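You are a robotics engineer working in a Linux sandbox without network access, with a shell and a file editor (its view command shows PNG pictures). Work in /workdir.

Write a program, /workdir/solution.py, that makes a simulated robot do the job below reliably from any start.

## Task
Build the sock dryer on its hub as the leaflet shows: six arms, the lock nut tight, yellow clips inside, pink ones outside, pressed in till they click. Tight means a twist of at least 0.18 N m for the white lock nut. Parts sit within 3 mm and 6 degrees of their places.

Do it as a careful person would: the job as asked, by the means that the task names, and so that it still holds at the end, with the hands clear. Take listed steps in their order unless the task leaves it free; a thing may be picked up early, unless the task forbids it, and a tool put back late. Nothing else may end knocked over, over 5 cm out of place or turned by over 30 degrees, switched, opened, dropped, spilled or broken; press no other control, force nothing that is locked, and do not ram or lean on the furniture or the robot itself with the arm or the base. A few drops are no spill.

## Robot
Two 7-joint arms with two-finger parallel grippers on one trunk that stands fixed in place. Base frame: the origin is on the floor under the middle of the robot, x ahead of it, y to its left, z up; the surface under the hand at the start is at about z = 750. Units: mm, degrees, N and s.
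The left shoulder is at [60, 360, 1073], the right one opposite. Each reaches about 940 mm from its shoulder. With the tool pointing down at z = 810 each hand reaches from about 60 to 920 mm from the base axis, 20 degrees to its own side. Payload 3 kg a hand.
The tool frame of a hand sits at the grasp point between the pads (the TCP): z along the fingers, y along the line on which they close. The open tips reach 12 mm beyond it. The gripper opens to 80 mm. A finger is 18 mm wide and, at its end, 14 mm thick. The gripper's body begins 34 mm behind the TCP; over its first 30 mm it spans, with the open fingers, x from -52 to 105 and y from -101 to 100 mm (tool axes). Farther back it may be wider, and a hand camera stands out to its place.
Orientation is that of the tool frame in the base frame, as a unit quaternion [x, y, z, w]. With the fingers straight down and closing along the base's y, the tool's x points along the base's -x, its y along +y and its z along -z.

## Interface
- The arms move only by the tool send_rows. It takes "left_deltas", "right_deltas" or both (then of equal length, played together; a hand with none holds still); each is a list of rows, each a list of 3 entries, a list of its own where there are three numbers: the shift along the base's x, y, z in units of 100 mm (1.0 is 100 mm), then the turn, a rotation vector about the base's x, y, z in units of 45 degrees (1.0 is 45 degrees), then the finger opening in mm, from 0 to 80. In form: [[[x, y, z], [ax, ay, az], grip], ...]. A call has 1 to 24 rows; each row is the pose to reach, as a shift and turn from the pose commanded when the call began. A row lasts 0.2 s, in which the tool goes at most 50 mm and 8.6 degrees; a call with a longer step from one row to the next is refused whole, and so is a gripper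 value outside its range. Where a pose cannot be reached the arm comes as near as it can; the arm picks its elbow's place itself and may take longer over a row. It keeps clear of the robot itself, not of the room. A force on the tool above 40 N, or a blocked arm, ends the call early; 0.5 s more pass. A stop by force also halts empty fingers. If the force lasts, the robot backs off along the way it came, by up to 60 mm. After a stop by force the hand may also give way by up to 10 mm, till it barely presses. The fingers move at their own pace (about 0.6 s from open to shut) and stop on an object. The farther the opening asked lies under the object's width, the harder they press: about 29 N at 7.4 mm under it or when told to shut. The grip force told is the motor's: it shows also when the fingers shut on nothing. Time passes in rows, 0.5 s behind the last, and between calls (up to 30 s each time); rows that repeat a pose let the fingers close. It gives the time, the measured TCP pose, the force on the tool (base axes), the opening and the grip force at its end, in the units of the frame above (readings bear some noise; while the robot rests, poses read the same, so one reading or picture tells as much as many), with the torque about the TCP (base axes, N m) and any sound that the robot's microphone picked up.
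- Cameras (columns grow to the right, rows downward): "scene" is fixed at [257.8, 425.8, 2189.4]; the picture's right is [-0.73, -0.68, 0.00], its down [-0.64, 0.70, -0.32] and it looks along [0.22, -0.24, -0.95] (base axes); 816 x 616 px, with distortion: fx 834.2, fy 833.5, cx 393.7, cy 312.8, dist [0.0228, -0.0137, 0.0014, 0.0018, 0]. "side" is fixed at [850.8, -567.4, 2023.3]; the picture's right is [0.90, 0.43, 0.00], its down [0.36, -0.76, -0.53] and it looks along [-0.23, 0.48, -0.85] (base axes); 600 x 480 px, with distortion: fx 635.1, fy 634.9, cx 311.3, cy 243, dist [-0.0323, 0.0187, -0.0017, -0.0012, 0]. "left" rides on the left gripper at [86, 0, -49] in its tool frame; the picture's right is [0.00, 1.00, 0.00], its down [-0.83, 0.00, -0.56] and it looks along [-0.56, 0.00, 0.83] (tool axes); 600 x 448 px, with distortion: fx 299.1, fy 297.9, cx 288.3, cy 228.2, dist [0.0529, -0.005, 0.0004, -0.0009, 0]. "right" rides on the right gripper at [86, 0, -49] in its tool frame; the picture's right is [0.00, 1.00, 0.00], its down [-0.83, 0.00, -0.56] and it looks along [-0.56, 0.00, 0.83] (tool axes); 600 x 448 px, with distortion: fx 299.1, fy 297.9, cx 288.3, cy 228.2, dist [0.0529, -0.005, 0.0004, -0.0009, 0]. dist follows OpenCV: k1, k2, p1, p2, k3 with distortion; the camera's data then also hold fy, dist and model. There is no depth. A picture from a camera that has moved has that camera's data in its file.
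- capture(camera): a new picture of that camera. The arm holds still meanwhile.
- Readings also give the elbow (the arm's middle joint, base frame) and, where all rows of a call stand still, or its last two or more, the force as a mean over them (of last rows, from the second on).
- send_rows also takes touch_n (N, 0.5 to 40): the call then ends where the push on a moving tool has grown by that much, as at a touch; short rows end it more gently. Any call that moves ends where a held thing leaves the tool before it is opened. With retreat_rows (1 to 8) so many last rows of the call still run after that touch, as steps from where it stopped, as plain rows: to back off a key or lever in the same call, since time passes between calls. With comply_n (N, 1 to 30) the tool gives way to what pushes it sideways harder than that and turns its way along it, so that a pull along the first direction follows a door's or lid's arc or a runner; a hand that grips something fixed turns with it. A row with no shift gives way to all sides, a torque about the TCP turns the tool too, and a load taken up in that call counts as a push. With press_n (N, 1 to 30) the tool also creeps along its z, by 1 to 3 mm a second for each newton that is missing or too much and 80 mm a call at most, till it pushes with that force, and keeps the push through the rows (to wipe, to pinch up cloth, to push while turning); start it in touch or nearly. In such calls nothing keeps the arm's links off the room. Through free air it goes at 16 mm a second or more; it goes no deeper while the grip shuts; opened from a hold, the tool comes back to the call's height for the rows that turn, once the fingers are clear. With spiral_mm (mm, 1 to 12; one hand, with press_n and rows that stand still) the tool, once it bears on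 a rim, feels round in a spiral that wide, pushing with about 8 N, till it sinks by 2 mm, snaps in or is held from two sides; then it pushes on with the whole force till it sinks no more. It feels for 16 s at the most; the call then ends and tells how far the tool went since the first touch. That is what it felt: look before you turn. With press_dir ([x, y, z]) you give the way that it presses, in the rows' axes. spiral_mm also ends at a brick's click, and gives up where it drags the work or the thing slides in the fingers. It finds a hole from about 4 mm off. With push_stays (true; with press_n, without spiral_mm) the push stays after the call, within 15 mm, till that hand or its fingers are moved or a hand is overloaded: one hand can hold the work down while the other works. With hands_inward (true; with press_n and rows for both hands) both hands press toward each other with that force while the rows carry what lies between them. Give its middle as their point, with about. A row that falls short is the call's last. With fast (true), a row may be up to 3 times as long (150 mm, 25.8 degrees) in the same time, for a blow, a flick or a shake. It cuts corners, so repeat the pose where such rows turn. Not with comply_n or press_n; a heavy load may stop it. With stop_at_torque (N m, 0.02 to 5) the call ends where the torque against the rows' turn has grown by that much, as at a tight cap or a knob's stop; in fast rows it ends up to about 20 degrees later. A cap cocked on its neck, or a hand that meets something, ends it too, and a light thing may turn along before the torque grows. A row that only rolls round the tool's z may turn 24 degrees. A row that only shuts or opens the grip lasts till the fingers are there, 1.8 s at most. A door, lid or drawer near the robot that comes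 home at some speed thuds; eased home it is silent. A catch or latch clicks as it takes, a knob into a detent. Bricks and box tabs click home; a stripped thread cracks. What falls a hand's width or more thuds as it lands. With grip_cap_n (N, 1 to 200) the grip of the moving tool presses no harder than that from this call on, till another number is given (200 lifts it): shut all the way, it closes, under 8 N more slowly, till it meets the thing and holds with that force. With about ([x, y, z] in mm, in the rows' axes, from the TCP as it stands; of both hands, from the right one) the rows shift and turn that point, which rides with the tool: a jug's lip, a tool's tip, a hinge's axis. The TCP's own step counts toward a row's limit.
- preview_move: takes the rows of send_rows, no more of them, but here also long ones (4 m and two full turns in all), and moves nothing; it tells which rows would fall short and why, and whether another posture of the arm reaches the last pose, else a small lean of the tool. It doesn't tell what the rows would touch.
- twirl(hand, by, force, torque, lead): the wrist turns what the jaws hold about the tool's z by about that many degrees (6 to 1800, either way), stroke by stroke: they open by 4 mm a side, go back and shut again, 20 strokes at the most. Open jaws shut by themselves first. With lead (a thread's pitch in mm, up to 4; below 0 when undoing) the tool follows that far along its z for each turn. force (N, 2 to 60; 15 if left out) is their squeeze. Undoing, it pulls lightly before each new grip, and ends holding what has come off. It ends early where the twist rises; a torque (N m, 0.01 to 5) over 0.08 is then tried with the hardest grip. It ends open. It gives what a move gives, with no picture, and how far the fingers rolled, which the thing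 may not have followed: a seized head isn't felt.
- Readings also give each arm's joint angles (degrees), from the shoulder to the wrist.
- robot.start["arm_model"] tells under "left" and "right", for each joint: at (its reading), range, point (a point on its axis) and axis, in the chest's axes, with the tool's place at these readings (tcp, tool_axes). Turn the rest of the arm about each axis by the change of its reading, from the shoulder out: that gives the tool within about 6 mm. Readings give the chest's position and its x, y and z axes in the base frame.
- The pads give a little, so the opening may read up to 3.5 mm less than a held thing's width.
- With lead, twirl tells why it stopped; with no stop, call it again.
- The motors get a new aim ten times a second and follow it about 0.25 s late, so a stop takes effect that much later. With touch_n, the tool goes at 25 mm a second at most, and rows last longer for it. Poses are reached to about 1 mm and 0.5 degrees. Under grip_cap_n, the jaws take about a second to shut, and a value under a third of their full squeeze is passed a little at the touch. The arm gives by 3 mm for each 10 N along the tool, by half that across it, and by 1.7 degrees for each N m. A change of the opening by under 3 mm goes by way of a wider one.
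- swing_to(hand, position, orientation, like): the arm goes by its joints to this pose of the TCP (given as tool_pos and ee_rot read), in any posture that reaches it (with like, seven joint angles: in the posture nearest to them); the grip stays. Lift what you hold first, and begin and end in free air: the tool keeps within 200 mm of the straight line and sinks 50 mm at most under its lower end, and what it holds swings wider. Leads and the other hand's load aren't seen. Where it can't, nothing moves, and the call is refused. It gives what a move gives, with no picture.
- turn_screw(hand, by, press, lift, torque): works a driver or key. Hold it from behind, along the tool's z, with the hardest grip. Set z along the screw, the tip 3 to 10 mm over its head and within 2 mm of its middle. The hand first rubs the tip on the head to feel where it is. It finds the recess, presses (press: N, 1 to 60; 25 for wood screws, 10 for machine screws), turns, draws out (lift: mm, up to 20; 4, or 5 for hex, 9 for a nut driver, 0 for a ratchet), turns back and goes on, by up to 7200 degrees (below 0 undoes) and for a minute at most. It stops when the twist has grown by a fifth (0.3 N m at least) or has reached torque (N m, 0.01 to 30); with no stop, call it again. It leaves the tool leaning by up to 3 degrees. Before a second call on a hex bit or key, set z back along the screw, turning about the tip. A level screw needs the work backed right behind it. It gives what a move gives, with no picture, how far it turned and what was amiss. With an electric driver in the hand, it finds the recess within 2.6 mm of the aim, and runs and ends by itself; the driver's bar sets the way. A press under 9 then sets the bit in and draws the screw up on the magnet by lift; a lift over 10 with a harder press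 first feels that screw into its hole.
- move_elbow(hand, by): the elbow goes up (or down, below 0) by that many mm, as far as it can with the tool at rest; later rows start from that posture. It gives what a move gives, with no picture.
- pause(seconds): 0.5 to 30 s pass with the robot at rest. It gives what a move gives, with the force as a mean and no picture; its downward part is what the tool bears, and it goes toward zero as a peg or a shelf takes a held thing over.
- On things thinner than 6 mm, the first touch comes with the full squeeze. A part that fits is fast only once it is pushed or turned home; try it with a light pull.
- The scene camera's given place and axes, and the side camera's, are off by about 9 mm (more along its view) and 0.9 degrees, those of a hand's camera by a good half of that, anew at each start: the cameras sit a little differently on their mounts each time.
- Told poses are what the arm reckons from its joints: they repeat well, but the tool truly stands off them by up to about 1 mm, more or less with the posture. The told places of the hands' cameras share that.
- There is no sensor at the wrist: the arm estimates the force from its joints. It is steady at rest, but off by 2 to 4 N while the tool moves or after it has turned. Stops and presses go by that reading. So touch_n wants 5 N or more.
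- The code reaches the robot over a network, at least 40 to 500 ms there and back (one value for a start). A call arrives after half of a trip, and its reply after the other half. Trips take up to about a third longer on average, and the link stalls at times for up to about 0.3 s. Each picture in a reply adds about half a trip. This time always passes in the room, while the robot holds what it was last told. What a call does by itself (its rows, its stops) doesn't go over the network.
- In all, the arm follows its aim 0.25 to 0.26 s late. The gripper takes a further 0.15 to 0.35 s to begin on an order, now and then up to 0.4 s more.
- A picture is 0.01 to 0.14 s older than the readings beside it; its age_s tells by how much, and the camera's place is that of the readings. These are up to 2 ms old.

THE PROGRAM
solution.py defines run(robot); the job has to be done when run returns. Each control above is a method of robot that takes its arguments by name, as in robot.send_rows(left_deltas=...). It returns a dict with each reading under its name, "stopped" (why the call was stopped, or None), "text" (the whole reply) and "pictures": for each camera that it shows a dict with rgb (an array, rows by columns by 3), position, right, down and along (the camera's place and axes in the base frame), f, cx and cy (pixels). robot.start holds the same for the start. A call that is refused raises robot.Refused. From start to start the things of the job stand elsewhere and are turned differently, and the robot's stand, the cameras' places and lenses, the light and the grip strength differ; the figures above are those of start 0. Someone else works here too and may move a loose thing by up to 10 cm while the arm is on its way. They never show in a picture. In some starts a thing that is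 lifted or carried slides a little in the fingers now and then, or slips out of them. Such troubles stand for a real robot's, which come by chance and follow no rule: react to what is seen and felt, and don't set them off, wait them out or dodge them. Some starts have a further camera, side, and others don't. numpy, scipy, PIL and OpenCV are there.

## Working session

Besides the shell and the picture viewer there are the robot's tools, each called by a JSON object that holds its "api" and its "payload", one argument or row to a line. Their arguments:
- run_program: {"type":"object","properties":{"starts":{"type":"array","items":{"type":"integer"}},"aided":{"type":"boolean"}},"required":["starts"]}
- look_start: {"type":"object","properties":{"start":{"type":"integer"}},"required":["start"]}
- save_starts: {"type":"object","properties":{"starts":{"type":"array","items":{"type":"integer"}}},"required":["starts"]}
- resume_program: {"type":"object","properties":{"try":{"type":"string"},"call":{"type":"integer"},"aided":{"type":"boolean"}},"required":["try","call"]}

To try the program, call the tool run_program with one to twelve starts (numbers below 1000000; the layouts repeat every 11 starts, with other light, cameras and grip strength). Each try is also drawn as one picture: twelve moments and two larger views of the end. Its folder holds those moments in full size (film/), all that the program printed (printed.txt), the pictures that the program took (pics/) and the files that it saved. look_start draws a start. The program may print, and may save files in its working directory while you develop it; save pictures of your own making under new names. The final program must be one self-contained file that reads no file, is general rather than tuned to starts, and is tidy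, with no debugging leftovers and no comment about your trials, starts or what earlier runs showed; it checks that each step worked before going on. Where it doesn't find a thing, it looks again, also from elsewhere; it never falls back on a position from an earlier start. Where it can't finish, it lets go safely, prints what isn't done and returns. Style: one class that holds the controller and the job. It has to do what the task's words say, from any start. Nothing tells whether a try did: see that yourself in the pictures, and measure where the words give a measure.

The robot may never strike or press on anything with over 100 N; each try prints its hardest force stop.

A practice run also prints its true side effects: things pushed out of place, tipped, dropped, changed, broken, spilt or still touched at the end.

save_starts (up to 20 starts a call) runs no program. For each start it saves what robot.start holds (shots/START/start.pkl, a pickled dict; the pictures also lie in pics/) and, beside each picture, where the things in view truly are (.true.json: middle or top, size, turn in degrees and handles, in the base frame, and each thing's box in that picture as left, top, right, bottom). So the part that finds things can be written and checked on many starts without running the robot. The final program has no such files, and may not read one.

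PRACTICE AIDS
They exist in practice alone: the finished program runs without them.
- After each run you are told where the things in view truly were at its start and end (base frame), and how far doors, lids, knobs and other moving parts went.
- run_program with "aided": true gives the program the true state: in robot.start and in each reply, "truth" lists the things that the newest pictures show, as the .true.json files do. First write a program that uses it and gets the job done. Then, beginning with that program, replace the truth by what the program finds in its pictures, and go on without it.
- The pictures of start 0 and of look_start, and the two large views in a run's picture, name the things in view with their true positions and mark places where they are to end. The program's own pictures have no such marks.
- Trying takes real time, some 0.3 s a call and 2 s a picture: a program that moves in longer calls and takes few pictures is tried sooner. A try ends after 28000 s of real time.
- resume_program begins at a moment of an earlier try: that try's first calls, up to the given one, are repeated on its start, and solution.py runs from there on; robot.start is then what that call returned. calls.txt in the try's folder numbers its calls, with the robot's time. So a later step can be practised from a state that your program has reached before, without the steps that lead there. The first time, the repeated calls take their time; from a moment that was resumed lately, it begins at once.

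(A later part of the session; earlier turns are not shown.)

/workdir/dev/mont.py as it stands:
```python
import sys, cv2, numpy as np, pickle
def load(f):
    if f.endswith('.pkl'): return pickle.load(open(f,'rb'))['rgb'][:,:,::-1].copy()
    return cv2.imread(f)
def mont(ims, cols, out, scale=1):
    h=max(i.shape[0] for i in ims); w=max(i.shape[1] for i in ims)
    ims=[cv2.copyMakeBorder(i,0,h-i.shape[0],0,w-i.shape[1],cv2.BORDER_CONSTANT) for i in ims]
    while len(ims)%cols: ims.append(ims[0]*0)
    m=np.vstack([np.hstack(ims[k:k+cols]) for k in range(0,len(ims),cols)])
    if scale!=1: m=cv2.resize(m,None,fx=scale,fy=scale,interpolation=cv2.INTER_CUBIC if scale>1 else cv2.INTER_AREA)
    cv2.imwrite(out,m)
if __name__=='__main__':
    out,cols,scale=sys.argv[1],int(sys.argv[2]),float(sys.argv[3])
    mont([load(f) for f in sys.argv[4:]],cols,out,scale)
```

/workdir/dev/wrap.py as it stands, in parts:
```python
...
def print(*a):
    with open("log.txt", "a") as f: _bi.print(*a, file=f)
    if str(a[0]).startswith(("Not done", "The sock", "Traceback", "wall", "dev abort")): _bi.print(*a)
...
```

```bash
cd /workdir; python3 - <<'E'
import ast,re,collections
s=open('solution.py').read(); t=ast.parse(s)
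names=collections.Counter(re.findall(r'[A-Za-z_][A-Za-z_0-9]*',s))
defs=[n.name for n in ast.walk(t) if isinstance(n,(ast.FunctionDef,ast.ClassDef))]
consts=[x.id for n in t.body if isinstance(n,ast.Assign) for tg in n.targets for x in ast.walk(tg) if isinstance(x,ast.Name)]
print([d for d in defs+consts if names[d]<2])
print([l for l in s.splitlines() if '#' in l and '# ---' not in l])
import symtable,builtins
top=symtable.symtable(s,'s','exec'); g={x.get_name() for x in top.get_symbols() if x.is_assigned() or x.is_imported()}
def walk(tb):
    for x in tb.get_symbols():
        if x.is_global() and x.get_name() not in g and not hasattr(builtins,x.get_name()): print('undefined',tb.get_name(),x.get_name())
    for c in tb.get_children(): walk(c)
walk(top)
E
sed -n 150,292p solution.py
```

```text
['run', '__init__']
['FREE_Z = TABLE_Z + 320  # a tool at this height clears everything on the bench', 'JIG_HEIGHT, JIG_RADIUS, JIG_THICKNESS = 78.0, 157.0, 12.0  # the round stand that carries the hub', "NUT_TORQUE = 0.34  # N m; leaves room over 0.18 for the error of the wrist's estimate", 'NUT_DRAG = 1.2  # how far the nut swings the arms about their pins as it is screwed down', 'HOLE_AT = {"yellow": 0.0, "pink": 52.0}  # along an arm', 'STRAY = 2.3  # an arm whose outer hole stands farther aside than this is straightened', 'PAD, APPROACH = shift(z=3), shift(z=-40)  # in the tool frame: the middle of the pads, the stop before a grasp', 'MEETING = shift(470, 0, TABLE_Z + JIG_HEIGHT + 210)  # where one hand passes a part to the other', "SIGHT = 520.0  # how far a hand's camera makes out a part", '# How far a fit may move a pose along and about three axes: freely, on a level, or within the play of a seat.', '# Ever wider choices of grasps; spare scales the margins kept to obstacles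 and to the ends of the joints.', 'DETOUR = 60.0  # what it costs a plan to set a part down on the way', 'PATIENCE = 20  # steps in a row that may pass without progress', 'MOST_CORRECTIONS = 18  # of crooked arms', 'SETBACKS = (RuntimeError, ValueError, cv2.error)  # a step that went wrong, or a picture that could not be read', '# Across its taper (yaw 0) a clip needs the flat of the pads, or it is squeezed out.', '                over[:6] += 8  # fingertips are meant to come close to what a part lies on']
NUT_DRAG = 1.2  # how far the nut swings the arms about their pins as it is screwed down
ARM_RADIUS, PIN_RADIUS, ARM_TOP, ROOT_TOP = 85.0, 29.0, 15.5, 15.9
HOLE_AT = {"yellow": 0.0, "pink": 52.0}  # along an arm
PEG_LENGTH, RACK_TOP = 9.0, 16.0
STRAY = 2.3  # an arm whose outer hole stands farther aside than this is straightened

HANDS = {"left": 1, "right": -1}
DOWN = turn("y", 180)
PAD, APPROACH = shift(z=3), shift(z=-40)  # in the tool frame: the middle of the pads, the stop before a grasp
MEETING = shift(470, 0, TABLE_Z + JIG_HEIGHT + 210)  # where one hand passes a part to the other
LIMB_RADIUS = 62.0
SIGHT = 520.0  # how far a hand's camera makes out a part

# How far a fit may move a pose along and about three axes: freely, on a level, or within the play of a seat.
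LOOSE, FLAT, SNUG = (12, 12, 12, 25, 25, 25), (8, 8, 0.01, 0.01, 0.01, 25), (0.8, 0.8, 0.01, 0.01, 0.01, 3)

# Ever wider choices of grasps; spare scales the margins kept to obstacles and to the ends of the joints.
PLAIN = SimpleNamespace(pitches=(12, 24), skews=(), spare=1.0)
USUAL = SimpleNamespace(pitches=(12, 24, 34, 44), skews=(15, 30, 45), spare=1.0)
TIGHT = SimpleNamespace(pitches=(6, 12, 18, 24, 30, 37, 44, 54, 64), skews=(10, 20, 30, 38, 45), spare=0.3)

DETOUR = 60.0  # what it costs a plan to set a part down on the way
PATIENCE = 20  # steps in a row that may pass without progress
MOST_CORRECTIONS = 18  # of crooked arms
SETBACKS = (RuntimeError, ValueError, cv2.error)  # a step that went wrong, or a picture that could not be read


def hub_shape(*stand):
    """The origin is on the top of the round stand; x runs along a slot."""
    outline = [(21.1, 2.0, 14.9), (41.5, 13.8, 14.9), (43.0, 8.0, 14.9)]
    outline += [(x, y, z) for x, y in ((19.4, 2.8), (40.7, 15.1), (43.0, 8.0)) for z in (3.9, 11.2)]
    wedge = [(x, side * y, z) for x, y, z in outline for side in (1, -1)]
    stud = np.vstack([drum(6.75, 3.9, STUD_TOP - 1.5), ring(5.45, STUD_TOP)])
    solids = [*stand, drum(44, 0, 3.9, sides=48), stud]
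    solids += [apply(turn("z", 30 + 60 * k), wedge) for k in range(6)]
    return make_shape(solids, [(apply(turn("z", 60 * k), ring(1.45, 13, 29, 8)), 1) for k in range(6)], 3.0)


def arm_shape():
    """The origin is under the inner hole; x points to the outer end."""
    solids = [box((-64, -39), (-7, 7), (3.9, ROOT_TOP)), box((-39, 52), (-7, 7), (0, ARM_TOP)),
              drum(10.45, 0, ARM_TOP), drum(10.45, 0, ARM_TOP, 52)]
    holes = [(2.8, 3.9, ROOT_TOP, -56), (3.2, 0, ARM_TOP, 0), (3.2, 0, ARM_TOP, 52)]
    return make_shape(solids, [(ring(radius, z, x, 16), side) for radius, low, high, x in holes
                               for z, side in ((low, -1), (high, 1))])


def clip_shape():
    """The origin is under the collar, the peg points down and the tails spread along x."""
    def slab(outline):
        return np.array([(x, y, z) for x, z in outline for y in (-6, 6)], float)

    tail = ((11.4, 7.5), (8.4, 7.5), (1, 28), (1, 29.5), (6.6, 29.5))
    solids = [slab([(side * x, z) for x, z in tail]) for side in (1, -1)]
    solids += [slab([(side * x, z) for x, z in ((6.6, 29.5), (6, 41.5), (3.4, 54)) for side in (1, -1)]),
               drum(6.5, 0, 2, sides=20), drum(1.8, 2, 29.5, sides=12),
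               np.vstack([drum(2.9, 3 - PEG_LENGTH, 0, sides=12), ring(1.8, -PEG_LENGTH, sides=12)])]
    return make_shape(solids, spacing=1.5)


def leaflet_face(across, up):
    """Points on the leaflet's sloping face. The origin is the middle of its foot."""
    return np.array([(0.47 * b, a, 0.883 * b) for a in across for b in up])


def patch(half, z, spacing):
    steps = np.arange(-half, half + 0.1, spacing)
    return box(steps, steps, [z])


def hand_boxes(opening):
    """Lower and upper corners, in the tool frame, of boxes round the fingers (six) and the hand."""
    finger = np.array([[(-9, 0, -6), (9, 14, 12)], [(-10, 8, -16), (10, 21, -6)], [(-11, 12, -34), (11, 26, -16)]])
    finger = finger + [0, opening / 2, 0]
    body = [[(-22, -102, -112), (22, 101, -34)], [(-52, -16, -82), (-22, 16, -49)],
            [(68, -16, -84), (106, 16, -49)], [(22, -6, -98), (75, 6, -68)], [(-46, -46, -260), (46, 46, -108)]]
    return np.concatenate([finger, np.sort(finger * [1, -1, 1], axis=1), body])


def site(point, yaw, width, cost=0, tilt=0, slack=16, lean=90, skew=0, play=0, rolls=(), over=2.5, seats=True):
    """A place to grip a part, the fingers closing along yaw and tilt from slack more than its width.

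    The hand may lean by up to lean, and come in askew by up to skew, or rolled; shutting it then turns the part, all
    but the play. The fingertips stay over what the part lies on. seats tells whether it can be mounted from this grip.
    """
    return SimpleNamespace(point=point, axis=(turn("z", yaw) @ turn("y", tilt))[:3, 0], width=width, cost=cost,
                           slack=slack, lean=lean, skew=skew, play=play, rolls=rolls, over=over, seats=seats)


HUB = hub_shape()
JIG = hub_shape(drum(JIG_RADIUS, -JIG_THICKNESS, 0, sides=96))
STAND = make_shape([drum(JIG_RADIUS, -JIG_THICKNESS, 0)], spacing=20.0)
LEG_TOPS = np.array([turn("z", angle) @ shift(125) for angle in (30, 150, 270)])
LEGS = make_shape([apply(top, drum(radius, -JIG_HEIGHT, high)) for top in LEG_TOPS
                   for radius, high in ((8.5, -JIG_THICKNESS), (22, 3 - JIG_HEIGHT))], spacing=5.0)
CLIP = clip_shape()
LEAFLET = make_shape([np.vstack([box((0, 180), (-211, 211), [0]), leaflet_face((-211, 211), [304])])], spacing=8.0)
NUT = make_shape([drum(29, 0, 3.2, sides=48), drum(17.9, 3.2, 20.2, sides=36)])
ARM_SITES = [site((-24, 0, 11.7), 90, 14, skew=45), site((26, 0, 11.7), 90, 14, cost=15, skew=30),
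             site((-50, 0, 11.7), 90, 14, cost=25, skew=20, seats=False),
             site((0, 0, 11.7), 90, 21, cost=30, skew=45, play=15, seats=False),
             site((52, 0, 11.7), 90, 21, cost=35, skew=20, play=15, seats=False),
             site((-0.8, 0, 8), 0, 126.5, seats=False)]
ARM_SITES += [site((along, 0, ARM_TOP / 2), 0, ARM_TOP, cost=20, tilt=90, skew=skew, seats=False)
              for along, skew in ((-24, 45), (0, 45), (26, 30), (52, 0))]
# Across its taper (yaw 0) a clip needs the flat of the pads, or it is squeezed out.
CLIP_SITES = [site((0, 0, 38 + higher), yaw, width, cost + 3 * higher, slack=10, lean=90 if yaw else 37, play=play)
              for higher in (0, 5)
              for yaw, width, cost, play in ((90, 12, 0, 0), (0, 13, 15, 0), (43, 17.5, 35, 5), (137, 17.5, 35, 5))]
CLIP_SITES += [site((0, 0, 14), 90, 12, cost=20, skew=20, seats=False), site((0, 0, 8), 0, 22.8, cost=20, seats=False),
               site((0, 0, 30), 90, 12, cost=30, skew=45, seats=False),
               site((0, 0, 35), 0, 13.5, cost=30, lean=37, skew=38, seats=False),
               site((0, 0, 22.5), 0, 63, cost=50, tilt=90, skew=10, play=10, slack=12, seats=False)]
NUT_SITES = [site((0, 0, 15), yaw, 36, rolls=(-12, -7, 7, 12), over=3.5) for yaw in range(0, 180, 15)]
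NUT_SITES += [site((0, 0, 1.6), yaw, 58, cost=40, seats=False) for yaw in range(0, 180, 15)]
CLIP_TRAITS = dict(shape=CLIP, count=6, stands=RACK_TOP, middle=(0, 0, 27), size=(12, 12), yaws=(0, 60, 120),
                   sites=CLIP_SITES, alike=(0, 180), hover=17.0,
                   lies=[np.eye(4), turn("x", 90), turn("y", 99), turn("x", 180)])
KINDS = {
    "arm": SimpleNamespace(name="arm", shape=arm_shape(), colour="teal", count=6, stands=0.0, middle=(-1, 0, 8),
                           size=(126, 15), yaws=(0, 180), sites=ARM_SITES, alike=(0,), hover=20.0,
                           lies=[turn("x", roll) for roll in (0, 90, 180, 270)]),
    "nut": SimpleNamespace(name="lock nut", shape=NUT, colour="white", count=1, stands=0.0, middle=(0, 0, 8),
                           size=(50, 50), yaws=(0,), alike=range(0, 360, 30), hover=14.0,
                           sites=NUT_SITES, lies=[turn("x", roll) for roll in (0, 123, 180)]),
    "yellow": SimpleNamespace(name="yellow clip", colour="yellow", **CLIP_TRAITS),
    "pink": SimpleNamespace(name="pink clip", colour="pink", **CLIP_TRAITS),
}


def make_seats():
    """The places of the parts in the leaflet's order, each relative to the hub or to the arm on another seat."""
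    def seat(name, local, base=None):
        return SimpleNamespace(kind=KINDS[name], local=local, base=base, part=None, final=True, cost=0.0)

    arms = [seat("arm", turn("z", angle) @ shift(ARM_RADIUS)) for angle in range(0, 360, 60)]
    clips = [seat(name, shift(along, 0, ARM_TOP), arm) for name, along in HOLE_AT.items() for arm in arms]
    return arms + [seat("nut", shift(z=STUD_TOP))] + clips


def swung(pose, angle):
    """An arm's pose, turned about its pin."""
    return pose @ shift(PIN_RADIUS - ARM_RADIUS) @ turn("z", angle) @ shift(ARM_RADIUS - PIN_RADIUS)
```

{"api": "run_program", "payload": {
  "starts": [68,69,70,71,72,73,74,75,76,77,78,79]
}}

```text
start 68: the program ran to its end; ended at 767 s after 260 calls; force stops 0; side effects: none; picture: runs/024_start68/film.png
truly, at the start (base frame, mm): teal dryer arm middle [553.0, 189.0, 758.0], turned 20.0 degrees; teal dryer arm middle [709.0, 163.0, 758.0], turned -169.0 degrees; teal dryer arm middle [607.0, 328.0, 758.0], turned 25.0 degrees; teal dryer arm middle [838.0, 85.0, 758.0], turned -25.0 degrees; teal dryer arm middle [870.0, 232.0, 758.0], turned -56.0 degrees; teal dryer arm middle [778.0, 358.0, 758.0], turned 88.0 degrees; yellow swivel clip middle [523.0, -291.0, 788.0], turned -1.0 degrees; yellow swivel clip middle [533.0, -334.0, 788.0], turned 10.0 degrees; yellow swivel clip middle [544.0, -378.0, 788.0], turned 21.0 degrees; yellow swivel clip middle [567.0, -280.0, 788.0], turned 2.0 degrees; yellow swivel clip middle [578.0, -323.0, 788.0], turned 13.0 degrees; yellow swivel clip middle [589.0, -367.0, 788.0], turned 24.0 degrees; pink swivel clip middle [678.0, -270.0, 788.0], turned -24.0 degrees; pink swivel clip middle [672.0, -314.0, 788.0],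 turned -13.0 degrees; pink swivel clip middle [665.0, -359.0, 788.0], turned -2.0 degrees; pink swivel clip middle [724.0, -277.0, 788.0], turned -21.0 degrees
truly, at the end (base frame, mm): teal dryer arm middle [743.0, -8.0, 836.0], turned 30.0 degrees; teal dryer arm middle [598.0, -92.0, 836.0], turned -149.0 degrees; teal dryer arm middle [671.0, -134.0, 836.0], turned -90.0 degrees; teal dryer arm middle [598.0, -8.0, 836.0], turned 150.0 degrees; teal dryer arm middle [743.0, -92.0, 836.0], turned -30.0 degrees; teal dryer arm middle [670.0, 35.0, 836.0], turned 90.0 degrees; yellow swivel clip middle [743.0, -93.0, 867.0], turned -31.0 degrees; yellow swivel clip middle [744.0, -8.0, 867.0], turned 30.0 degrees; yellow swivel clip middle [670.0, 35.0, 867.0], turned 91.0 degrees; yellow swivel clip middle [597.0, -7.0, 867.0], turned -31.0 degrees; yellow swivel clip middle [597.0, -92.0, 867.0], turned 31.0 degrees; yellow swivel clip middle [671.0, -135.0, 867.0], turned 91.0 degrees; pink swivel clip middle [552.0, 19.0, 867.0], turned -30.0 degrees; pink swivel clip middle [552.0, -119.0, 867.0], turned 30.0 degrees; pink swivel clip middle [788.0, -119.0, 867.0], turned 150.0 degrees; pink swivel clip middle [789.0, 18.0, 867.0], turned 29.0 degrees
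The sock dryer is built.

start 69: the program ran to its end; ended at 701 s after 246 calls; force stops 0; side effects: none; picture: runs/024_start69/film.png
truly, at the start (base frame, mm): teal dryer arm middle [706.0, 92.0, 758.0], turned -147.0 degrees; teal dryer arm middle [556.0, 161.0, 758.0], turned -176.0 degrees; teal dryer arm middle [552.0, 248.0, 758.0], turned -167.0 degrees; teal dryer arm middle [767.0, 188.0, 758.0], turned -168.0 degrees; teal dryer arm middle [602.0, 328.0, 758.0], turned -175.0 degrees; teal dryer arm middle [785.0, 308.0, 758.0], turned -34.0 degrees; yellow swivel clip middle [507.0, -249.0, 788.0], turned -14.0 degrees; yellow swivel clip middle [508.0, -294.0, 788.0], turned -3.0 degrees; yellow swivel clip middle [509.0, -339.0, 788.0], turned 8.0 degrees; yellow swivel clip middle [553.0, -248.0, 788.0], turned -11.0 degrees; yellow swivel clip middle [554.0, -293.0, 788.0], turned 0.0 degrees; yellow swivel clip middle [555.0, -338.0, 788.0], turned 11.0 degrees; pink swivel clip middle [654.0, -381.0, 788.0], turned -2.0 degrees; pink swivel clip middle [664.0, -425.0, 788.0], turned 9.0 degrees; pink swivel clip middle [674.0, -469.0, 788.0], turned 20.0 degrees; pink swivel clip middle [699.0, -371.0, 788.0], turned 1.0 degrees
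truly, at the end (base frame, mm): teal dryer arm middle [670.0, -184.0, 836.0], turned -90.0 degrees; teal dryer arm middle [743.0, -142.0, 836.0], turned -30.0 degrees; teal dryer arm middle [597.0, -57.0, 836.0], turned 150.0 degrees; teal dryer arm middle [597.0, -141.0, 836.0], turned -150.0 degrees; teal dryer arm middle [671.0, -15.0, 836.0], turned 89.0 degrees; teal dryer arm middle [743.0, -57.0, 836.0], turned 30.0 degrees; yellow swivel clip middle [744.0, -142.0, 867.0], turned -29.0 degrees; yellow swivel clip middle [596.0, -142.0, 867.0], turned 29.0 degrees; yellow swivel clip middle [744.0, -57.0, 867.0], turned 30.0 degrees; yellow swivel clip middle [597.0, -57.0, 867.0], turned -31.0 degrees; yellow swivel clip middle [670.0, -185.0, 867.0], turned 90.0 degrees; yellow swivel clip middle [671.0, -15.0, 867.0], turned 89.0 degrees; pink swivel clip middle [552.0, -31.0, 867.0], turned -30.0 degrees; pink swivel clip middle [551.0, -167.0, 867.0], turned 29.0 degrees; pink swivel clip middle [789.0, -168.0, 867.0], turned 150.0 degrees; pink swivel clip middle [788.0, -31.0, 867.0], turned 30.0 degrees
The sock dryer is built.

start 70: the program ran to its end; ended at 785 s after 283 calls; force stops 0; side effects: none; picture: runs/024_start70/film.png
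truly, at the start (base frame, mm): teal dryer arm middle [521.0, 190.0, 758.0], turned 88.0 degrees; teal dryer arm middle [698.0, 386.0, 758.0], turned -163.0 degrees; teal dryer arm middle [541.0, 327.0, 758.0], turned -43.0 degrees; teal dryer arm middle [718.0, 236.0, 758.0], turned 37.0 degrees; teal dryer arm middle [540.0, 437.0, 758.0], turned 13.0 degrees; teal dryer arm middle [833.0, 381.0, 758.0], turned 106.0 degrees; yellow swivel clip middle [542.0, -185.0, 788.0], turned 0.0 degrees; yellow swivel clip middle [554.0, -228.0, 788.0], turned 11.0 degrees; yellow swivel clip middle [565.0, -272.0, 788.0], turned 22.0 degrees; yellow swivel clip middle [587.0, -173.0, 788.0], turned 3.0 degrees; yellow swivel clip middle [598.0, -217.0, 788.0], turned 14.0 degrees; yellow swivel clip middle [610.0, -260.0, 788.0], turned 25.0 degrees; pink swivel clip middle [670.0, -155.0, 788.0], turned -11.0 degrees; pink swivel clip middle [673.0, -200.0, 788.0], turned 0.0 degrees; pink swivel clip middle [676.0, -245.0, 788.0], turned 11.0 degrees; pink swivel clip middle [716.0, -152.0, 788.0], turned -8.0 degrees
truly, at the end (base frame, mm): teal dryer arm middle [597.0, 8.0, 836.0], turned -149.0 degrees; teal dryer arm middle [597.0, 92.0, 836.0], turned 151.0 degrees; teal dryer arm middle [671.0, -34.0, 836.0], turned -89.0 degrees; teal dryer arm middle [670.0, 134.0, 836.0], turned 90.0 degrees; teal dryer arm middle [743.0, 8.0, 836.0], turned -30.0 degrees; teal dryer arm middle [743.0, 92.0, 836.0], turned 30.0 degrees; yellow swivel clip middle [744.0, 8.0, 867.0], turned -30.0 degrees; yellow swivel clip middle [597.0, 8.0, 867.0], turned 31.0 degrees; yellow swivel clip middle [671.0, -35.0, 867.0], turned 90.0 degrees; yellow swivel clip middle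 [744.0, 92.0, 867.0], turned 30.0 degrees; yellow swivel clip middle [597.0, 92.0, 867.0], turned -29.0 degrees; yellow swivel clip middle [670.0, 135.0, 867.0], turned 90.0 degrees; pink swivel clip middle [670.0, 187.0, 867.0], turned -90.0 degrees; pink swivel clip middle [789.0, 119.0, 867.0], turned 31.0 degrees; pink swivel clip middle [671.0, -87.0, 867.0], turned 91.0 degrees; pink swivel clip middle [789.0, -18.0, 867.0], turned -30.0 degrees
The sock dryer is built.

start 71: the program ran to its end; ended at 856 s after 311 calls; force stops 1, the hardest at 40 N; side effects: none; picture: runs/024_start71/film.png
truly, at the start (base frame, mm): teal dryer arm middle [552.0, 143.0, 758.0], turned -78.0 degrees; teal dryer arm middle [586.0, 303.0, 758.0], turned -8.0 degrees; teal dryer arm middle [547.0, 253.0, 758.0], turned 5.0 degrees; teal dryer arm middle [472.0, 150.0, 758.0], turned -107.0 degrees; teal dryer arm middle [747.0, 119.0, 758.0], turned 150.0 degrees; teal dryer arm middle [779.0, 239.0, 758.0], turned 94.0 degrees; yellow swivel clip middle [469.0, -286.0, 788.0], turned -5.0 degrees; yellow swivel clip middle [477.0, -330.0, 788.0], turned 6.0 degrees; yellow swivel clip middle [485.0, -375.0, 788.0], turned 17.0 degrees; yellow swivel clip middle [515.0, -278.0, 788.0], turned -2.0 degrees; yellow swivel clip middle [522.0, -323.0, 788.0], turned 9.0 degrees; yellow swivel clip middle [530.0, -367.0, 788.0], turned 20.0 degrees; pink swivel clip middle [608.0, -315.0, 788.0], turned 8.0 degrees; pink swivel clip middle [625.0, -356.0, 788.0], turned 19.0 degrees; pink swivel clip middle [642.0, -398.0, 788.0], turned 30.0 degrees; pink swivel clip middle [650.0, -297.0, 788.0], turned 11.0 degrees
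truly, at the end (base frame, mm): teal dryer arm middle [622.0, -183.0, 836.0], turned -89.0 degrees; teal dryer arm middle [693.0, -141.0, 836.0], turned -29.0 degrees; teal dryer arm middle [693.0, -57.0, 836.0], turned 31.0 degrees; teal dryer arm middle [548.0, -142.0, 836.0], turned -150.0 degrees; teal dryer arm middle [547.0, -58.0, 836.0], turned 151.0 degrees; teal dryer arm middle [620.0, -15.0, 836.0], turned 90.0 degrees; yellow swivel clip middle [546.0, -58.0, 867.0], turned -29.0 degrees; yellow swivel clip middle [693.0, -56.0, 867.0], turned 31.0 degrees; yellow swivel clip middle [622.0, -184.0, 867.0], turned 92.0 degrees; yellow swivel clip middle [694.0, -141.0, 867.0], turned -30.0 degrees; yellow swivel clip middle [547.0, -143.0, 867.0], turned 31.0 degrees; yellow swivel clip middle [620.0, -14.0, 867.0], turned 90.0 degrees; pink swivel clip middle [739.0, -167.0, 867.0], turned -28.0 degrees; pink swivel clip middle [501.0, -32.0, 867.0], turned 151.0 degrees; pink swivel clip middle [623.0, -236.0, 867.0], turned 91.0 degrees; pink swivel clip middle [738.0, -30.0, 867.0], turned 31.0 degrees
Planning anew: the arm is not where it was seen.
Planning anew: the arm slipped out of the left hand.
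Planning anew: the pink clip slipped out of the right hand.
The sock dryer is built.

start 72: the program ran to its end; ended at 671 s after 254 calls; force stops 0; side effects: none; picture: runs/024_start72/film.png
truly, at the start (base frame, mm): teal dryer arm middle [583.0, 310.0, 758.0], turned -20.0 degrees; teal dryer arm middle [425.0, 388.0, 758.0], turned 175.0 degrees; teal dryer arm middle [722.0, 124.0, 758.0], turned 36.0 degrees; teal dryer arm middle [483.0, 153.0, 758.0], turned -67.0 degrees; teal dryer arm middle [728.0, 239.0, 758.0], turned 25.0 degrees; teal dryer arm middle [392.0, 152.0, 758.0], turned 111.0 degrees; yellow swivel clip middle [416.0, -311.0, 788.0], turned -26.0 degrees; yellow swivel clip middle [408.0, -355.0, 788.0], turned -15.0 degrees; yellow swivel clip middle [399.0, -399.0, 788.0], turned -4.0 degrees; yellow swivel clip middle [461.0, -320.0, 788.0], turned -23.0 degrees; yellow swivel clip middle [453.0, -364.0, 788.0], turned -12.0 degrees; yellow swivel clip middle [444.0, -408.0, 788.0], turned -1.0 degrees; pink swivel clip middle [638.0, -314.0, 788.0], turned 0.0 degrees; pink swivel clip middle [650.0, -357.0, 788.0], turned 11.0 degrees; pink swivel clip middle [662.0, -401.0, 788.0], turned 22.0 degrees; pink swivel clip middle [683.0, -302.0, 788.0], turned 3.0 degrees
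truly, at the end (base frame, mm): teal dryer arm middle [570.0, -134.0, 836.0], turned -90.0 degrees; teal dryer arm middle [496.0, -8.0, 836.0], turned 150.0 degrees; teal dryer arm middle [643.0, -7.0, 836.0], turned 30.0 degrees; teal dryer arm middle [497.0, -92.0, 836.0], turned -150.0 degrees; teal dryer arm middle [642.0, -92.0, 836.0], turned -30.0 degrees; teal dryer arm middle [569.0, 35.0, 836.0], turned 90.0 degrees; yellow swivel clip middle [496.0, -7.0, 867.0], turned -30.0 degrees; yellow swivel clip middle [643.0, -7.0, 867.0], turned 31.0 degrees; yellow swivel clip middle [569.0, 35.0, 867.0], turned 91.0 degrees; yellow swivel clip middle [643.0, -92.0, 867.0], turned -30.0 degrees; yellow swivel clip middle [496.0, -92.0, 867.0], turned 30.0 degrees; yellow swivel clip middle [570.0, -135.0, 867.0], turned 91.0 degrees; pink swivel clip middle [450.0, 18.0, 867.0], turned -30.0 degrees; pink swivel clip middle [688.0, 19.0, 867.0], turned 30.0 degrees; pink swivel clip middle [688.0, -118.0, 867.0], turned 150.0 degrees; pink swivel clip middle [451.0, -119.0, 867.0], turned 30.0 degrees
The sock dryer is built.

start 73: the program ran to its end; ended at 838 s after 299 calls; force stops 0; side effects: none; picture: runs/024_start73/film.png
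truly, at the start (base frame, mm): teal dryer arm middle [226.0, 202.0, 758.0], turned 129.0 degrees; teal dryer arm middle [371.0, 269.0, 758.0], turned -73.0 degrees; teal dryer arm middle [326.0, 410.0, 758.0], turned 45.0 degrees; teal dryer arm middle [576.0, 295.0, 758.0], turned 9.0 degrees; teal dryer arm middle [580.0, 147.0, 758.0], turned -85.0 degrees; teal dryer arm middle [569.0, 375.0, 758.0], turned 7.0 degrees; yellow swivel clip middle [291.0, -217.0, 788.0], turned -5.0 degrees; yellow swivel clip middle [299.0, -262.0, 788.0], turned 6.0 degrees; yellow swivel clip middle [306.0, -306.0, 788.0], turned 17.0 degrees; yellow swivel clip middle [337.0, -210.0, 788.0], turned -2.0 degrees; yellow swivel clip middle [344.0, -254.0, 788.0], turned 9.0 degrees; yellow swivel clip middle [352.0, -299.0, 788.0], turned 20.0 degrees; pink swivel clip middle [461.0, -166.0, 788.0], turned -22.0 degrees; pink swivel clip middle [456.0, -211.0, 788.0], turned -11.0 degrees; pink swivel clip middle [450.0, -255.0, 788.0], turned 0.0 degrees; pink swivel clip middle [507.0, -171.0, 788.0], turned -19.0 degrees
truly, at the end (base frame, mm): teal dryer arm middle [347.0, 91.0, 836.0], turned 150.0 degrees; teal dryer arm middle [421.0, -35.0, 836.0], turned -89.0 degrees; teal dryer arm middle [348.0, 8.0, 836.0], turned -150.0 degrees; teal dryer arm middle [493.0, 92.0, 836.0], turned 30.0 degrees; teal dryer arm middle [421.0, 134.0, 836.0], turned 90.0 degrees; teal dryer arm middle [494.0, 7.0, 836.0], turned -30.0 degrees; yellow swivel clip middle [494.0, 7.0, 867.0], turned -30.0 degrees; yellow swivel clip middle [347.0, 91.0, 867.0], turned -30.0 degrees; yellow swivel clip middle [421.0, -36.0, 867.0], turned 90.0 degrees; yellow swivel clip middle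 [347.0, 7.0, 867.0], turned 30.0 degrees; yellow swivel clip middle [494.0, 92.0, 867.0], turned 30.0 degrees; yellow swivel clip middle [421.0, 135.0, 867.0], turned 90.0 degrees; pink swivel clip middle [539.0, -19.0, 867.0], turned -30.0 degrees; pink swivel clip middle [539.0, 119.0, 867.0], turned 30.0 degrees; pink swivel clip middle [302.0, 117.0, 867.0], turned 151.0 degrees; pink swivel clip middle [421.0, 187.0, 867.0], turned -90.0 degrees
Planning anew: the arm sits in the fingers otherwise than planned.
The sock dryer is built.

start 74: the program ran to its end; ended at 760 s after 283 calls; force stops 0; side effects: none; picture: runs/024_start74/film.png
truly, at the start (base frame, mm): teal dryer arm middle [518.0, 188.0, 758.0], turned -95.0 degrees; teal dryer arm middle [594.0, 60.0, 758.0], turned -99.0 degrees; teal dryer arm middle [537.0, -84.0, 758.0], turned -99.0 degrees; teal dryer arm middle [697.0, 117.0, 758.0], turned -52.0 degrees; teal dryer arm middle [689.0, 286.0, 758.0], turned 21.0 degrees; teal dryer arm middle [812.0, 208.0, 758.0], turned 96.0 degrees; yellow swivel clip middle [557.0, -357.0, 788.0], turned 20.0 degrees; yellow swivel clip middle [582.0, -394.0, 788.0], turned 31.0 degrees; yellow swivel clip middle [608.0, -431.0, 788.0], turned 42.0 degrees; yellow swivel clip middle [595.0, -331.0, 788.0], turned 23.0 degrees; yellow swivel clip middle [620.0, -368.0, 788.0], turned 34.0 degrees; yellow swivel clip middle [646.0, -405.0, 788.0], turned 45.0 degrees; pink swivel clip middle [762.0, -309.0, 788.0], turned 0.0 degrees; pink swivel clip middle [774.0, -352.0, 788.0], turned 11.0 degrees; pink swivel clip middle [785.0, -396.0, 788.0], turned 22.0 degrees; pink swivel clip middle [807.0, -297.0, 788.0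], turned 3.0 degrees
truly, at the end (base frame, mm): teal dryer arm middle [720.0, -185.0, 836.0], turned -90.0 degrees; teal dryer arm middle [793.0, -143.0, 836.0], turned -30.0 degrees; teal dryer arm middle [793.0, -59.0, 836.0], turned 30.0 degrees; teal dryer arm middle [647.0, -142.0, 836.0], turned -150.0 degrees; teal dryer arm middle [647.0, -58.0, 836.0], turned 150.0 degrees; teal dryer arm middle [720.0, -16.0, 836.0], turned 90.0 degrees; yellow swivel clip middle [646.0, -143.0, 867.0], turned 30.0 degrees; yellow swivel clip middle [720.0, -186.0, 867.0], turned 90.0 degrees; yellow swivel clip middle [794.0, -59.0, 867.0], turned 30.0 degrees; yellow swivel clip middle [793.0, -144.0, 867.0], turned -31.0 degrees; yellow swivel clip middle [647.0, -58.0, 867.0], turned -30.0 degrees; yellow swivel clip middle [720.0, -16.0, 867.0], turned 90.0 degrees; pink swivel clip middle [602.0, -32.0, 867.0], turned -31.0 degrees; pink swivel clip middle [720.0, 36.0, 867.0], turned 90.0 degrees; pink swivel clip middle [838.0, -170.0, 867.0], turned 150.0 degrees; pink swivel clip middle [601.0, -169.0, 867.0], turned 30.0 degrees
The sock dryer is built.

start 75: the program ran to its end; ended at 849 s after 308 calls; force stops 0; side effects: none; picture: runs/024_start75/film.png
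truly, at the start (base frame, mm): teal dryer arm middle [588.0, 174.0, 758.0], turned -105.0 degrees; teal dryer arm middle [439.0, -106.0, 758.0], turned -106.0 degrees; teal dryer arm middle [478.0, 201.0, 758.0], turned -126.0 degrees; teal dryer arm middle [819.0, 361.0, 758.0], turned -121.0 degrees; teal dryer arm middle [764.0, 155.0, 758.0], turned -86.0 degrees; teal dryer arm middle [567.0, 345.0, 758.0], turned 158.0 degrees; yellow swivel clip middle [474.0, -228.0, 788.0], turned -10.0 degrees; yellow swivel clip middle [478.0, -273.0, 788.0], turned 1.0 degrees; yellow swivel clip middle [482.0, -317.0, 788.0], turned 12.0 degrees; yellow swivel clip middle [520.0, -224.0, 788.0], turned -7.0 degrees; yellow swivel clip middle [524.0, -268.0, 788.0], turned 4.0 degrees; yellow swivel clip middle [528.0, -313.0, 788.0], turned 15.0 degrees; pink swivel clip middle [674.0, -300.0, 788.0], turned 5.0 degrees; pink swivel clip middle [689.0, -343.0, 788.0], turned 16.0 degrees; pink swivel clip middle [705.0, -385.0, 788.0], turned 27.0 degrees; pink swivel clip middle [717.0, -285.0, 788.0], turned 8.0 degrees
truly, at the end (base frame, mm): teal dryer arm middle [693.0, -93.0, 836.0], turned -30.0 degrees; teal dryer arm middle [694.0, -8.0, 836.0], turned 30.0 degrees; teal dryer arm middle [547.0, -8.0, 836.0], turned 150.0 degrees; teal dryer arm middle [547.0, -92.0, 836.0], turned -150.0 degrees; teal dryer arm middle [620.0, -135.0, 836.0], turned -91.0 degrees; teal dryer arm middle [620.0, 34.0, 836.0], turned 90.0 degrees; yellow swivel clip middle [693.0, -93.0, 867.0], turned -29.0 degrees; yellow swivel clip middle [546.0, -93.0, 867.0], turned 29.0 degrees; yellow swivel clip middle [620.0, 34.0, 867.0], turned 90.0 degrees; yellow swivel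 clip middle [547.0, -8.0, 867.0], turned -30.0 degrees; yellow swivel clip middle [694.0, -8.0, 867.0], turned 29.0 degrees; yellow swivel clip middle [620.0, -135.0, 867.0], turned 90.0 degrees; pink swivel clip middle [501.0, -118.0, 867.0], turned -150.0 degrees; pink swivel clip middle [739.0, 18.0, 867.0], turned 30.0 degrees; pink swivel clip middle [738.0, -119.0, 867.0], turned 150.0 degrees; pink swivel clip middle [502.0, 18.0, 867.0], turned -31.0 degrees
Planning anew: the pink clip slipped out of the right hand.
The sock dryer is built.

start 76: the program ran to its end; ended at 731 s after 256 calls; force stops 0; side effects: none; picture: runs/024_start76/film.png
truly, at the start (base frame, mm): teal dryer arm middle [618.0, 187.0, 758.0], turned -177.0 degrees; teal dryer arm middle [907.0, 218.0, 758.0], turned 12.0 degrees; teal dryer arm middle [558.0, 292.0, 758.0], turned -54.0 degrees; teal dryer arm middle [776.0, 160.0, 758.0], turned -176.0 degrees; teal dryer arm middle [703.0, 245.0, 758.0], turned -3.0 degrees; teal dryer arm middle [774.0, 337.0, 758.0], turned 60.0 degrees; yellow swivel clip middle [536.0, -197.0, 788.0], turned -20.0 degrees; yellow swivel clip middle [532.0, -242.0, 788.0], turned -9.0 degrees; yellow swivel clip middle [528.0, -287.0, 788.0], turned 2.0 degrees; yellow swivel clip middle [582.0, -201.0, 788.0], turned -17.0 degrees; yellow swivel clip middle [578.0, -246.0, 788.0], turned -6.0 degrees; yellow swivel clip middle [574.0, -291.0, 788.0], turned 5.0 degrees; pink swivel clip middle [793.0, -293.0, 788.0], turned -28.0 degrees; pink swivel clip middle [782.0, -336.0, 788.0], turned -17.0 degrees; pink swivel clip middle [772.0, -380.0, 788.0], turned -6.0 degrees; pink swivel clip middle [838.0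, -303.0, 788.0], turned -25.0 degrees
truly, at the end (base frame, mm): teal dryer arm middle [743.0, -92.0, 836.0], turned -30.0 degrees; teal dryer arm middle [670.0, 33.0, 836.0], turned 91.0 degrees; teal dryer arm middle [671.0, -135.0, 836.0], turned -89.0 degrees; teal dryer arm middle [598.0, -8.0, 836.0], turned 150.0 degrees; teal dryer arm middle [597.0, -92.0, 836.0], turned -150.0 degrees; teal dryer arm middle [743.0, -9.0, 836.0], turned 30.0 degrees; yellow swivel clip middle [597.0, -7.0, 867.0], turned -30.0 degrees; yellow swivel clip middle [744.0, -93.0, 867.0], turned -29.0 degrees; yellow swivel clip middle [744.0, -8.0, 867.0], turned 30.0 degrees; yellow swivel clip middle [597.0, -93.0, 867.0], turned 31.0 degrees; yellow swivel clip middle [670.0, 34.0, 867.0], turned 91.0 degrees; yellow swivel clip middle [671.0, -135.0, 867.0], turned 91.0 degrees; pink swivel clip middle [789.0, -119.0, 867.0], turned -30.0 degrees; pink swivel clip middle [670.0, 86.0, 867.0], turned 91.0 degrees; pink swivel clip middle [552.0, -119.0, 867.0], turned 30.0 degrees; pink swivel clip middle [789.0, 18.0, 867.0], turned 30.0 degrees
The sock dryer is built.

start 77: the program ran to its end; ended at 859 s after 296 calls; force stops 0; side effects: none; picture: runs/024_start77/film.png
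truly, at the start (base frame, mm): teal dryer arm middle [839.0, 180.0, 758.0], turned -88.0 degrees; teal dryer arm middle [680.0, 341.0, 758.0], turned -8.0 degrees; teal dryer arm middle [598.0, 502.0, 758.0], turned -49.0 degrees; teal dryer arm middle [816.0, 316.0, 758.0], turned -136.0 degrees; teal dryer arm middle [499.0, 416.0, 758.0], turned -69.0 degrees; teal dryer arm middle [829.0, 517.0, 758.0], turned 6.0 degrees; yellow swivel clip middle [546.0, -173.0, 788.0], turned -22.0 degrees; yellow swivel clip middle [540.0, -218.0, 788.0], turned -11.0 degrees; yellow swivel clip middle [535.0, -262.0, 788.0], turned 0.0 degrees; yellow swivel clip middle [591.0, -179.0, 788.0], turned -19.0 degrees; yellow swivel clip middle [586.0, -223.0, 788.0], turned -8.0 degrees; yellow swivel clip middle [580.0, -268.0, 788.0], turned 3.0 degrees; pink swivel clip middle [733.0, -62.0, 788.0], turned -21.0 degrees; pink swivel clip middle [729.0, -107.0, 788.0], turned -10.0 degrees; pink swivel clip middle [724.0, -151.0, 788.0], turned 1.0 degrees; pink swivel clip middle [779.0, -67.0, 788.0], turned -18.0 degrees
truly, at the end (base frame, mm): teal dryer arm middle [671.0, 184.0, 836.0], turned 90.0 degrees; teal dryer arm middle [743.0, 58.0, 836.0], turned -29.0 degrees; teal dryer arm middle [671.0, 16.0, 836.0], turned -89.0 degrees; teal dryer arm middle [597.0, 142.0, 836.0], turned 150.0 degrees; teal dryer arm middle [598.0, 58.0, 836.0], turned -150.0 degrees; teal dryer arm middle [744.0, 142.0, 836.0], turned 31.0 degrees; yellow swivel clip middle [744.0, 58.0, 867.0], turned -29.0 degrees; yellow swivel clip middle [744.0, 143.0, 867.0], turned 31.0 degrees; yellow swivel clip middle [597.0, 57.0, 867.0], turned 30.0 degrees; yellow swivel clip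 middle [597.0, 142.0, 867.0], turned -30.0 degrees; yellow swivel clip middle [671.0, 185.0, 867.0], turned 89.0 degrees; yellow swivel clip middle [671.0, 15.0, 867.0], turned 91.0 degrees; pink swivel clip middle [552.0, 168.0, 867.0], turned -30.0 degrees; pink swivel clip middle [671.0, 237.0, 867.0], turned -90.0 degrees; pink swivel clip middle [789.0, 169.0, 867.0], turned 30.0 degrees; pink swivel clip middle [789.0, 32.0, 867.0], turned -29.0 degrees
The sock dryer is built.

start 78: the program ran to its end; ended at 1466 s after 552 calls; force stops 0; side effects: none; picture: runs/024_start78/film.png
truly, at the start (base frame, mm): teal dryer arm middle [369.0, 258.0, 758.0], turned -160.0 degrees; teal dryer arm middle [422.0, 348.0, 758.0], turned 20.0 degrees; teal dryer arm middle [411.0, 448.0, 758.0], turned 150.0 degrees; teal dryer arm middle [515.0, 320.0, 758.0], turned 92.0 degrees; teal dryer arm middle [655.0, 272.0, 758.0], turned 9.0 degrees; teal dryer arm middle [643.0, 393.0, 758.0], turned 43.0 degrees; yellow swivel clip middle [373.0, -143.0, 788.0], turned 2.0 degrees; yellow swivel clip middle [387.0, -186.0, 788.0], turned 13.0 degrees; yellow swivel clip middle [400.0, -229.0, 788.0], turned 24.0 degrees; yellow swivel clip middle [417.0, -129.0, 788.0], turned 5.0 degrees; yellow swivel clip middle [431.0, -172.0, 788.0], turned 16.0 degrees; yellow swivel clip middle [444.0, -215.0, 788.0], turned 27.0 degrees; pink swivel clip middle [549.0, -216.0, 788.0], turned -3.0 degrees; pink swivel clip middle [558.0, -260.0, 788.0], turned 8.0 degrees; pink swivel clip middle [567.0, -304.0, 788.0], turned 19.0 degrees; pink swivel clip middle [594.0, -207.0, 788.0], turned 0.0 degrees
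truly, at the end (base frame, mm): teal dryer arm middle [369.0, 258.0, 758.0], turned -160.0 degrees; teal dryer arm middle [422.0, 348.0, 758.0], turned 20.0 degrees; teal dryer arm middle [411.0, 448.0, 758.0], turned 150.0 degrees; teal dryer arm middle [515.0, 320.0, 758.0], turned 92.0 degrees; teal dryer arm middle [655.0, 272.0, 758.0], turned 9.0 degrees; teal dryer arm middle [643.0, 393.0, 758.0], turned 43.0 degrees; yellow swivel clip middle [373.0, -143.0, 788.0], turned 2.0 degrees; yellow swivel clip middle [387.0, -186.0, 788.0], turned 13.0 degrees; yellow swivel clip middle [400.0, -229.0, 788.0], turned 24.0 degrees; yellow swivel clip middle [417.0, -129.0, 788.0], turned 5.0 degrees; yellow swivel clip middle [431.0, -172.0, 788.0], turned 16.0 degrees; yellow swivel clip middle [444.0, -215.0, 788.0], turned 27.0 degrees; pink swivel clip middle [549.0, -216.0, 788.0], turned -3.0 degrees; pink swivel clip middle [558.0, -260.0, 788.0], turned 8.0 degrees; pink swivel clip middle [567.0, -304.0, 788.0], turned 19.0 degrees; pink swivel clip middle [594.0, -207.0, 788.0], turned 0.0 degrees
Planning anew: the left camera does not see the hub well.
Planning anew: the left camera does not see the hub well.
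Planning anew: the left camera does not see the hub well.
Planning anew: the left camera does not see the hub well.
Planning anew: the left camera does not see the hub well.
Planning anew: the left camera does not see the hub well.
Planning anew: the left camera does not see the hub well.
Planning anew: the left camera does not see the hub well.
Planning anew: the left camera does not see the hub well.
Planning anew: the left camera does not see the hub well.
Planning anew: the left camera does not see the hub well.
Planning anew: the left camera does not see the hub well.
Planning anew: the left camera does not see the hub well.
Planning anew: the left camera does not see the hub well.
Planning anew: the left camera does not see the hub well.
Planning anew: the left camera does not see the hub well.
Planning anew: the left camera does not see the hub well.
Planning anew: the left camera does not see the hub well.
Planning anew: the left camera does not see the hub well.
Planning anew: the left camera does not see the hub well.
Not done: 6 x arm not mounted; 1 x lock nut not mounted; 6 x yellow clip not mounted; 6 x pink clip not mounted; the lock nut is not tight.

start 79: the program ran to its end; ended at 749 s after 265 calls; force stops 0; side effects: none; picture: runs/024_start79/film.png
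truly, at the start (base frame, mm): teal dryer arm middle [553.0, 189.0, 758.0], turned 20.0 degrees; teal dryer arm middle [709.0, 163.0, 758.0], turned -169.0 degrees; teal dryer arm middle [606.0, 328.0, 758.0], turned 25.0 degrees; teal dryer arm middle [838.0, 85.0, 758.0], turned -25.0 degrees; teal dryer arm middle [870.0, 232.0, 758.0], turned -56.0 degrees; teal dryer arm middle [778.0, 358.0, 758.0], turned 88.0 degrees; yellow swivel clip middle [523.0, -290.0, 788.0], turned -1.0 degrees; yellow swivel clip middle [534.0, -334.0, 788.0], turned 10.0 degrees; yellow swivel clip middle [544.0, -378.0, 788.0], turned 21.0 degrees; yellow swivel clip middle [567.0, -279.0, 788.0], turned 2.0 degrees; yellow swivel clip middle [578.0, -323.0, 788.0], turned 13.0 degrees; yellow swivel clip middle [589.0, -367.0, 788.0], turned 24.0 degrees; pink swivel clip middle [678.0, -270.0, 788.0], turned -24.0 degrees; pink swivel clip middle [672.0, -314.0, 788.0], turned -13.0 degrees; pink swivel clip middle [665.0, -359.0, 788.0], turned -2.0 degrees; pink swivel clip middle [724.0, -276.0, 788.0], turned -21.0 degrees
truly, at the end (base frame, mm): teal dryer arm middle [743.0, -7.0, 836.0], turned 30.0 degrees; teal dryer arm middle [597.0, -93.0, 836.0], turned -149.0 degrees; teal dryer arm middle [671.0, -134.0, 836.0], turned -89.0 degrees; teal dryer arm middle [597.0, -8.0, 836.0], turned 150.0 degrees; teal dryer arm middle [743.0, -91.0, 836.0], turned -29.0 degrees; teal dryer arm middle [669.0, 35.0, 836.0], turned 90.0 degrees; yellow swivel clip middle [743.0, -7.0, 867.0], turned 30.0 degrees; yellow swivel clip middle [744.0, -91.0, 867.0], turned -29.0 degrees; yellow swivel clip middle [669.0, 36.0, 867.0], turned 90.0 degrees; yellow swivel clip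 middle [596.0, -7.0, 867.0], turned -30.0 degrees; yellow swivel clip middle [597.0, -93.0, 867.0], turned 32.0 degrees; yellow swivel clip middle [671.0, -135.0, 867.0], turned 91.0 degrees; pink swivel clip middle [551.0, 19.0, 867.0], turned -31.0 degrees; pink swivel clip middle [552.0, -120.0, 867.0], turned 31.0 degrees; pink swivel clip middle [789.0, -117.0, 867.0], turned 152.0 degrees; pink swivel clip middle [788.0, 19.0, 867.0], turned 30.0 degrees
The sock dryer is built.
```

```bash
cd /workdir; ls runs/024_start78 runs/024_start78/pics | head -40; head -40 runs/024_start78/calls.txt | cut -c1-200; cat dev/pics.py; cat dev/lib.py
```

```text
runs/024_start78:
calls.txt
film
film.png
pics
printed.txt
solution.py

runs/024_start78/pics:
000_left.json
000_left.png
000_right.json
000_right.png
000_scene.json
000_scene.png
000_side.json
000_side.png
004_right.json
004_right.png
008_right.json
008_right.png
011_right.json
011_right.png
014_right.json
014_right.png
017_right.json
017_right.png
019_right.json
019_right.png
022_right.json
022_right.png
027_left.json
027_left.png
030_left.json
030_left.png
033_left.json
033_left.png
035_left.json
035_left.png
041_right.json
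1 3.1 s send_rows
2 5.7 s send_rows
3 6.0 s capture
4 12.9 s send_rows
5 14.9 s send_rows
6 15.1 s capture
7 19.4 s send_rows
8 19.6 s capture
9 25.1 s send_rows
10 25.4 s capture
11 30.1 s send_rows
12 30.4 s capture
13 33.8 s send_rows
14 34.0 s capture
15 40.0 s send_rows
16 40.2 s capture
17 44.5 s send_rows
18 50.3 s send_rows
19 53.0 s send_rows
20 53.3 s capture
21 57.1 s send_rows
22 57.4 s capture
23 62.5 s send_rows
24 62.7 s capture
25 66.9 s send_rows
26 67.3 s capture
27 71.5 s send_rows
28 73.1 s move_elbow
29 76.9 s send_rows
30 77.1 s capture
31 84.3 s send_rows
32 86.3 s send_rows
33 86.5 s capture
34 90.7 s send_rows
35 91.0 s capture
36 96.6 s send_rows
37 96.9 s capture
38 101.4 s send_rows
39 101.7 s capture
40 104.9 s send_rows
exec(open('/workdir/dev/lib.py').read())
R=records(sys.argv[1]); a,b=int(sys.argv[2]),int(sys.argv[3]); cols=int(sys.argv[4]); sc=float(sys.argv[5])
ims=[label(cv2.resize(p['rgb'][:,:,::-1],(600,448)),f'{i} {c}') for i,(n,k,r) in enumerate(R) if a<=i<=b and n=='capture' for c,p in decode(r)['pictures'].items()]
mont(ims,cols,'v/a.png',sc)
import os; os.environ['OPENBLAS_NUM_THREADS']='1'
import pickle,sys,glob,json,time; sys.path.insert(0,'/workdir/dev')
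for f in sorted(glob.glob('/workdir/src/*.py')): exec(compile(open(f).read(),f,'exec'))
from mont import mont
np.set_printoptions(suppress=True,linewidth=200,precision=2)
def overlay(shot,items,k=3,crop=None,raw=None):
    im=cv2.resize((shot.rgb if raw is None else raw).astype(np.uint8)[:,:,::-1].copy(),None,fx=k,fy=k,interpolation=cv2.INTER_CUBIC); al=[]
    for shape,pose in items:
        i,o=visible_edges(shape,apply(inverse(pose),shot.pose[:3,3])); uv=(project(shot,apply(pose,shape.points[i]))+.5)*k-.5; al.append(uv)
        for p in uv: cv2.circle(im,(int(p[0]*8),int(p[1]*8)),6,(0,0,255),-1,cv2.LINE_AA,3)
    if crop:
        c=(al[0].min(0)+al[0].max(0))/2; x=int(np.clip(c[0]-crop[0]/2,0,im.shape[1]-crop[0])); y=int(np.clip(c[1]-crop[1]/2,0,im.shape[0]-crop[1])); im=im[y:y+crop[1],x:x+crop[0]]
    return im
def truth(i):
    seen={}
    for f in glob.glob(f'/workdir/shots/{i}/pics/*.true.json'):
        for t in json.load(open(f))['things']: seen[(t['name'],tuple(t['centre']))]=t
    return list(seen.values())
def records(folder):
    out=[]
    with open(folder+'/record.pk','rb') as f:
        while True:
            try: out.append(pickle.load(f))
            except Exception: return out
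def decode(r):
    return {**r,'pictures':{c:{**p,'rgb':cv2.imdecode(p['rgb'],1)} for c,p in r['pictures'].items()}}
class End(BaseException): pass
class Replay:
    class Refused(Exception): pass
    def __init__(self,folder,stop=10**9):
        self.rec=records(folder); self.start=decode(self.rec[0][2]); self.count=0; self.stop=stop
    def __getattr__(self,name):
        def call(**kw):
            self.count+=1
            if self.count>=min(len(self.rec),self.stop+1): raise End('end of record')
            n,k,r=self.rec[self.count]
            if n!=name: raise End(f'diverged at {self.count}: {name} vs {n}')
            if 'refused' in r: raise self.Refused(r['refused'])
            return decode(r)
        return call
def _log(self,*a): print("[%d]"%getattr(self.robot,'count',0),*[round(float(x),2) if isinstance(x,(float,np.floating)) else x for x in a])
SockDryerJob.log=_log
def label(im,t):
    im=im.copy(); cv2.putText(im,str(t),(5,22),0,.7,(0,0,0),4); cv2.putText(im,str(t),(5,22),0,.7,(0,255,255),1); return im
def calib(folder):
    """The job after prepare(), cached."""
    f=folder+'/calib.pk'
    if not os.path.exists(f):
        job=SockDryerJob(Replay(folder)); job.log=lambda *a:None; job.prepare()
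        pickle.dump(dict(jig=job.jig,leaflet=job.leaflet,hands=[{k:getattr(h,k) for k in ('casts','offset','bias','mount','camera','calibrated')} for h in job.hands]),open(f,'wb'))
    c=pickle.load(open(f,'rb')); job=SockDryerJob(Replay(folder)); job.jig,job.leaflet=c['jig'],c['leaflet']
    for h,d in zip(job.hands,c['hands']): vars(h).update(d)
    return job
def shot_at(job,i):
    R=job.robot.rec; assert R[i][0]=='capture',R[i][0]
    j=i
    while R[j][0]=='capture' or 'refused' in R[j][2] or 'time_s' not in R[j][2]: j-=1
    job.reading=R[j][2]; job.robot.count=i-1
    return job.snap(job.hands[R[i][1]['camera']=='right'])
_w=open('/workdir/dev/wrap.py').read(); exec("import pickle as _pickle, io as _io, base64 as _b64, zlib as _zlib\n"+_w[_w.index('def _shared'):_w.index('_seen =')])
def states(folder): return {int(l.split()[0]):l.split()[1] for l in open(folder+'/states.txt')}
_rep={}
def job_at(folder,i,after=False):
    """The job at the last checkpoint before call i (or the first after), on a replay."""
    S=states(folder); k=min(n for n in S if n>=i) if after else max(n for n in S if n<i)
    r=_rep.get(folder) or _rep.setdefault(folder,Replay(folder)); r.count=k; return _load(S[k],r)
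```

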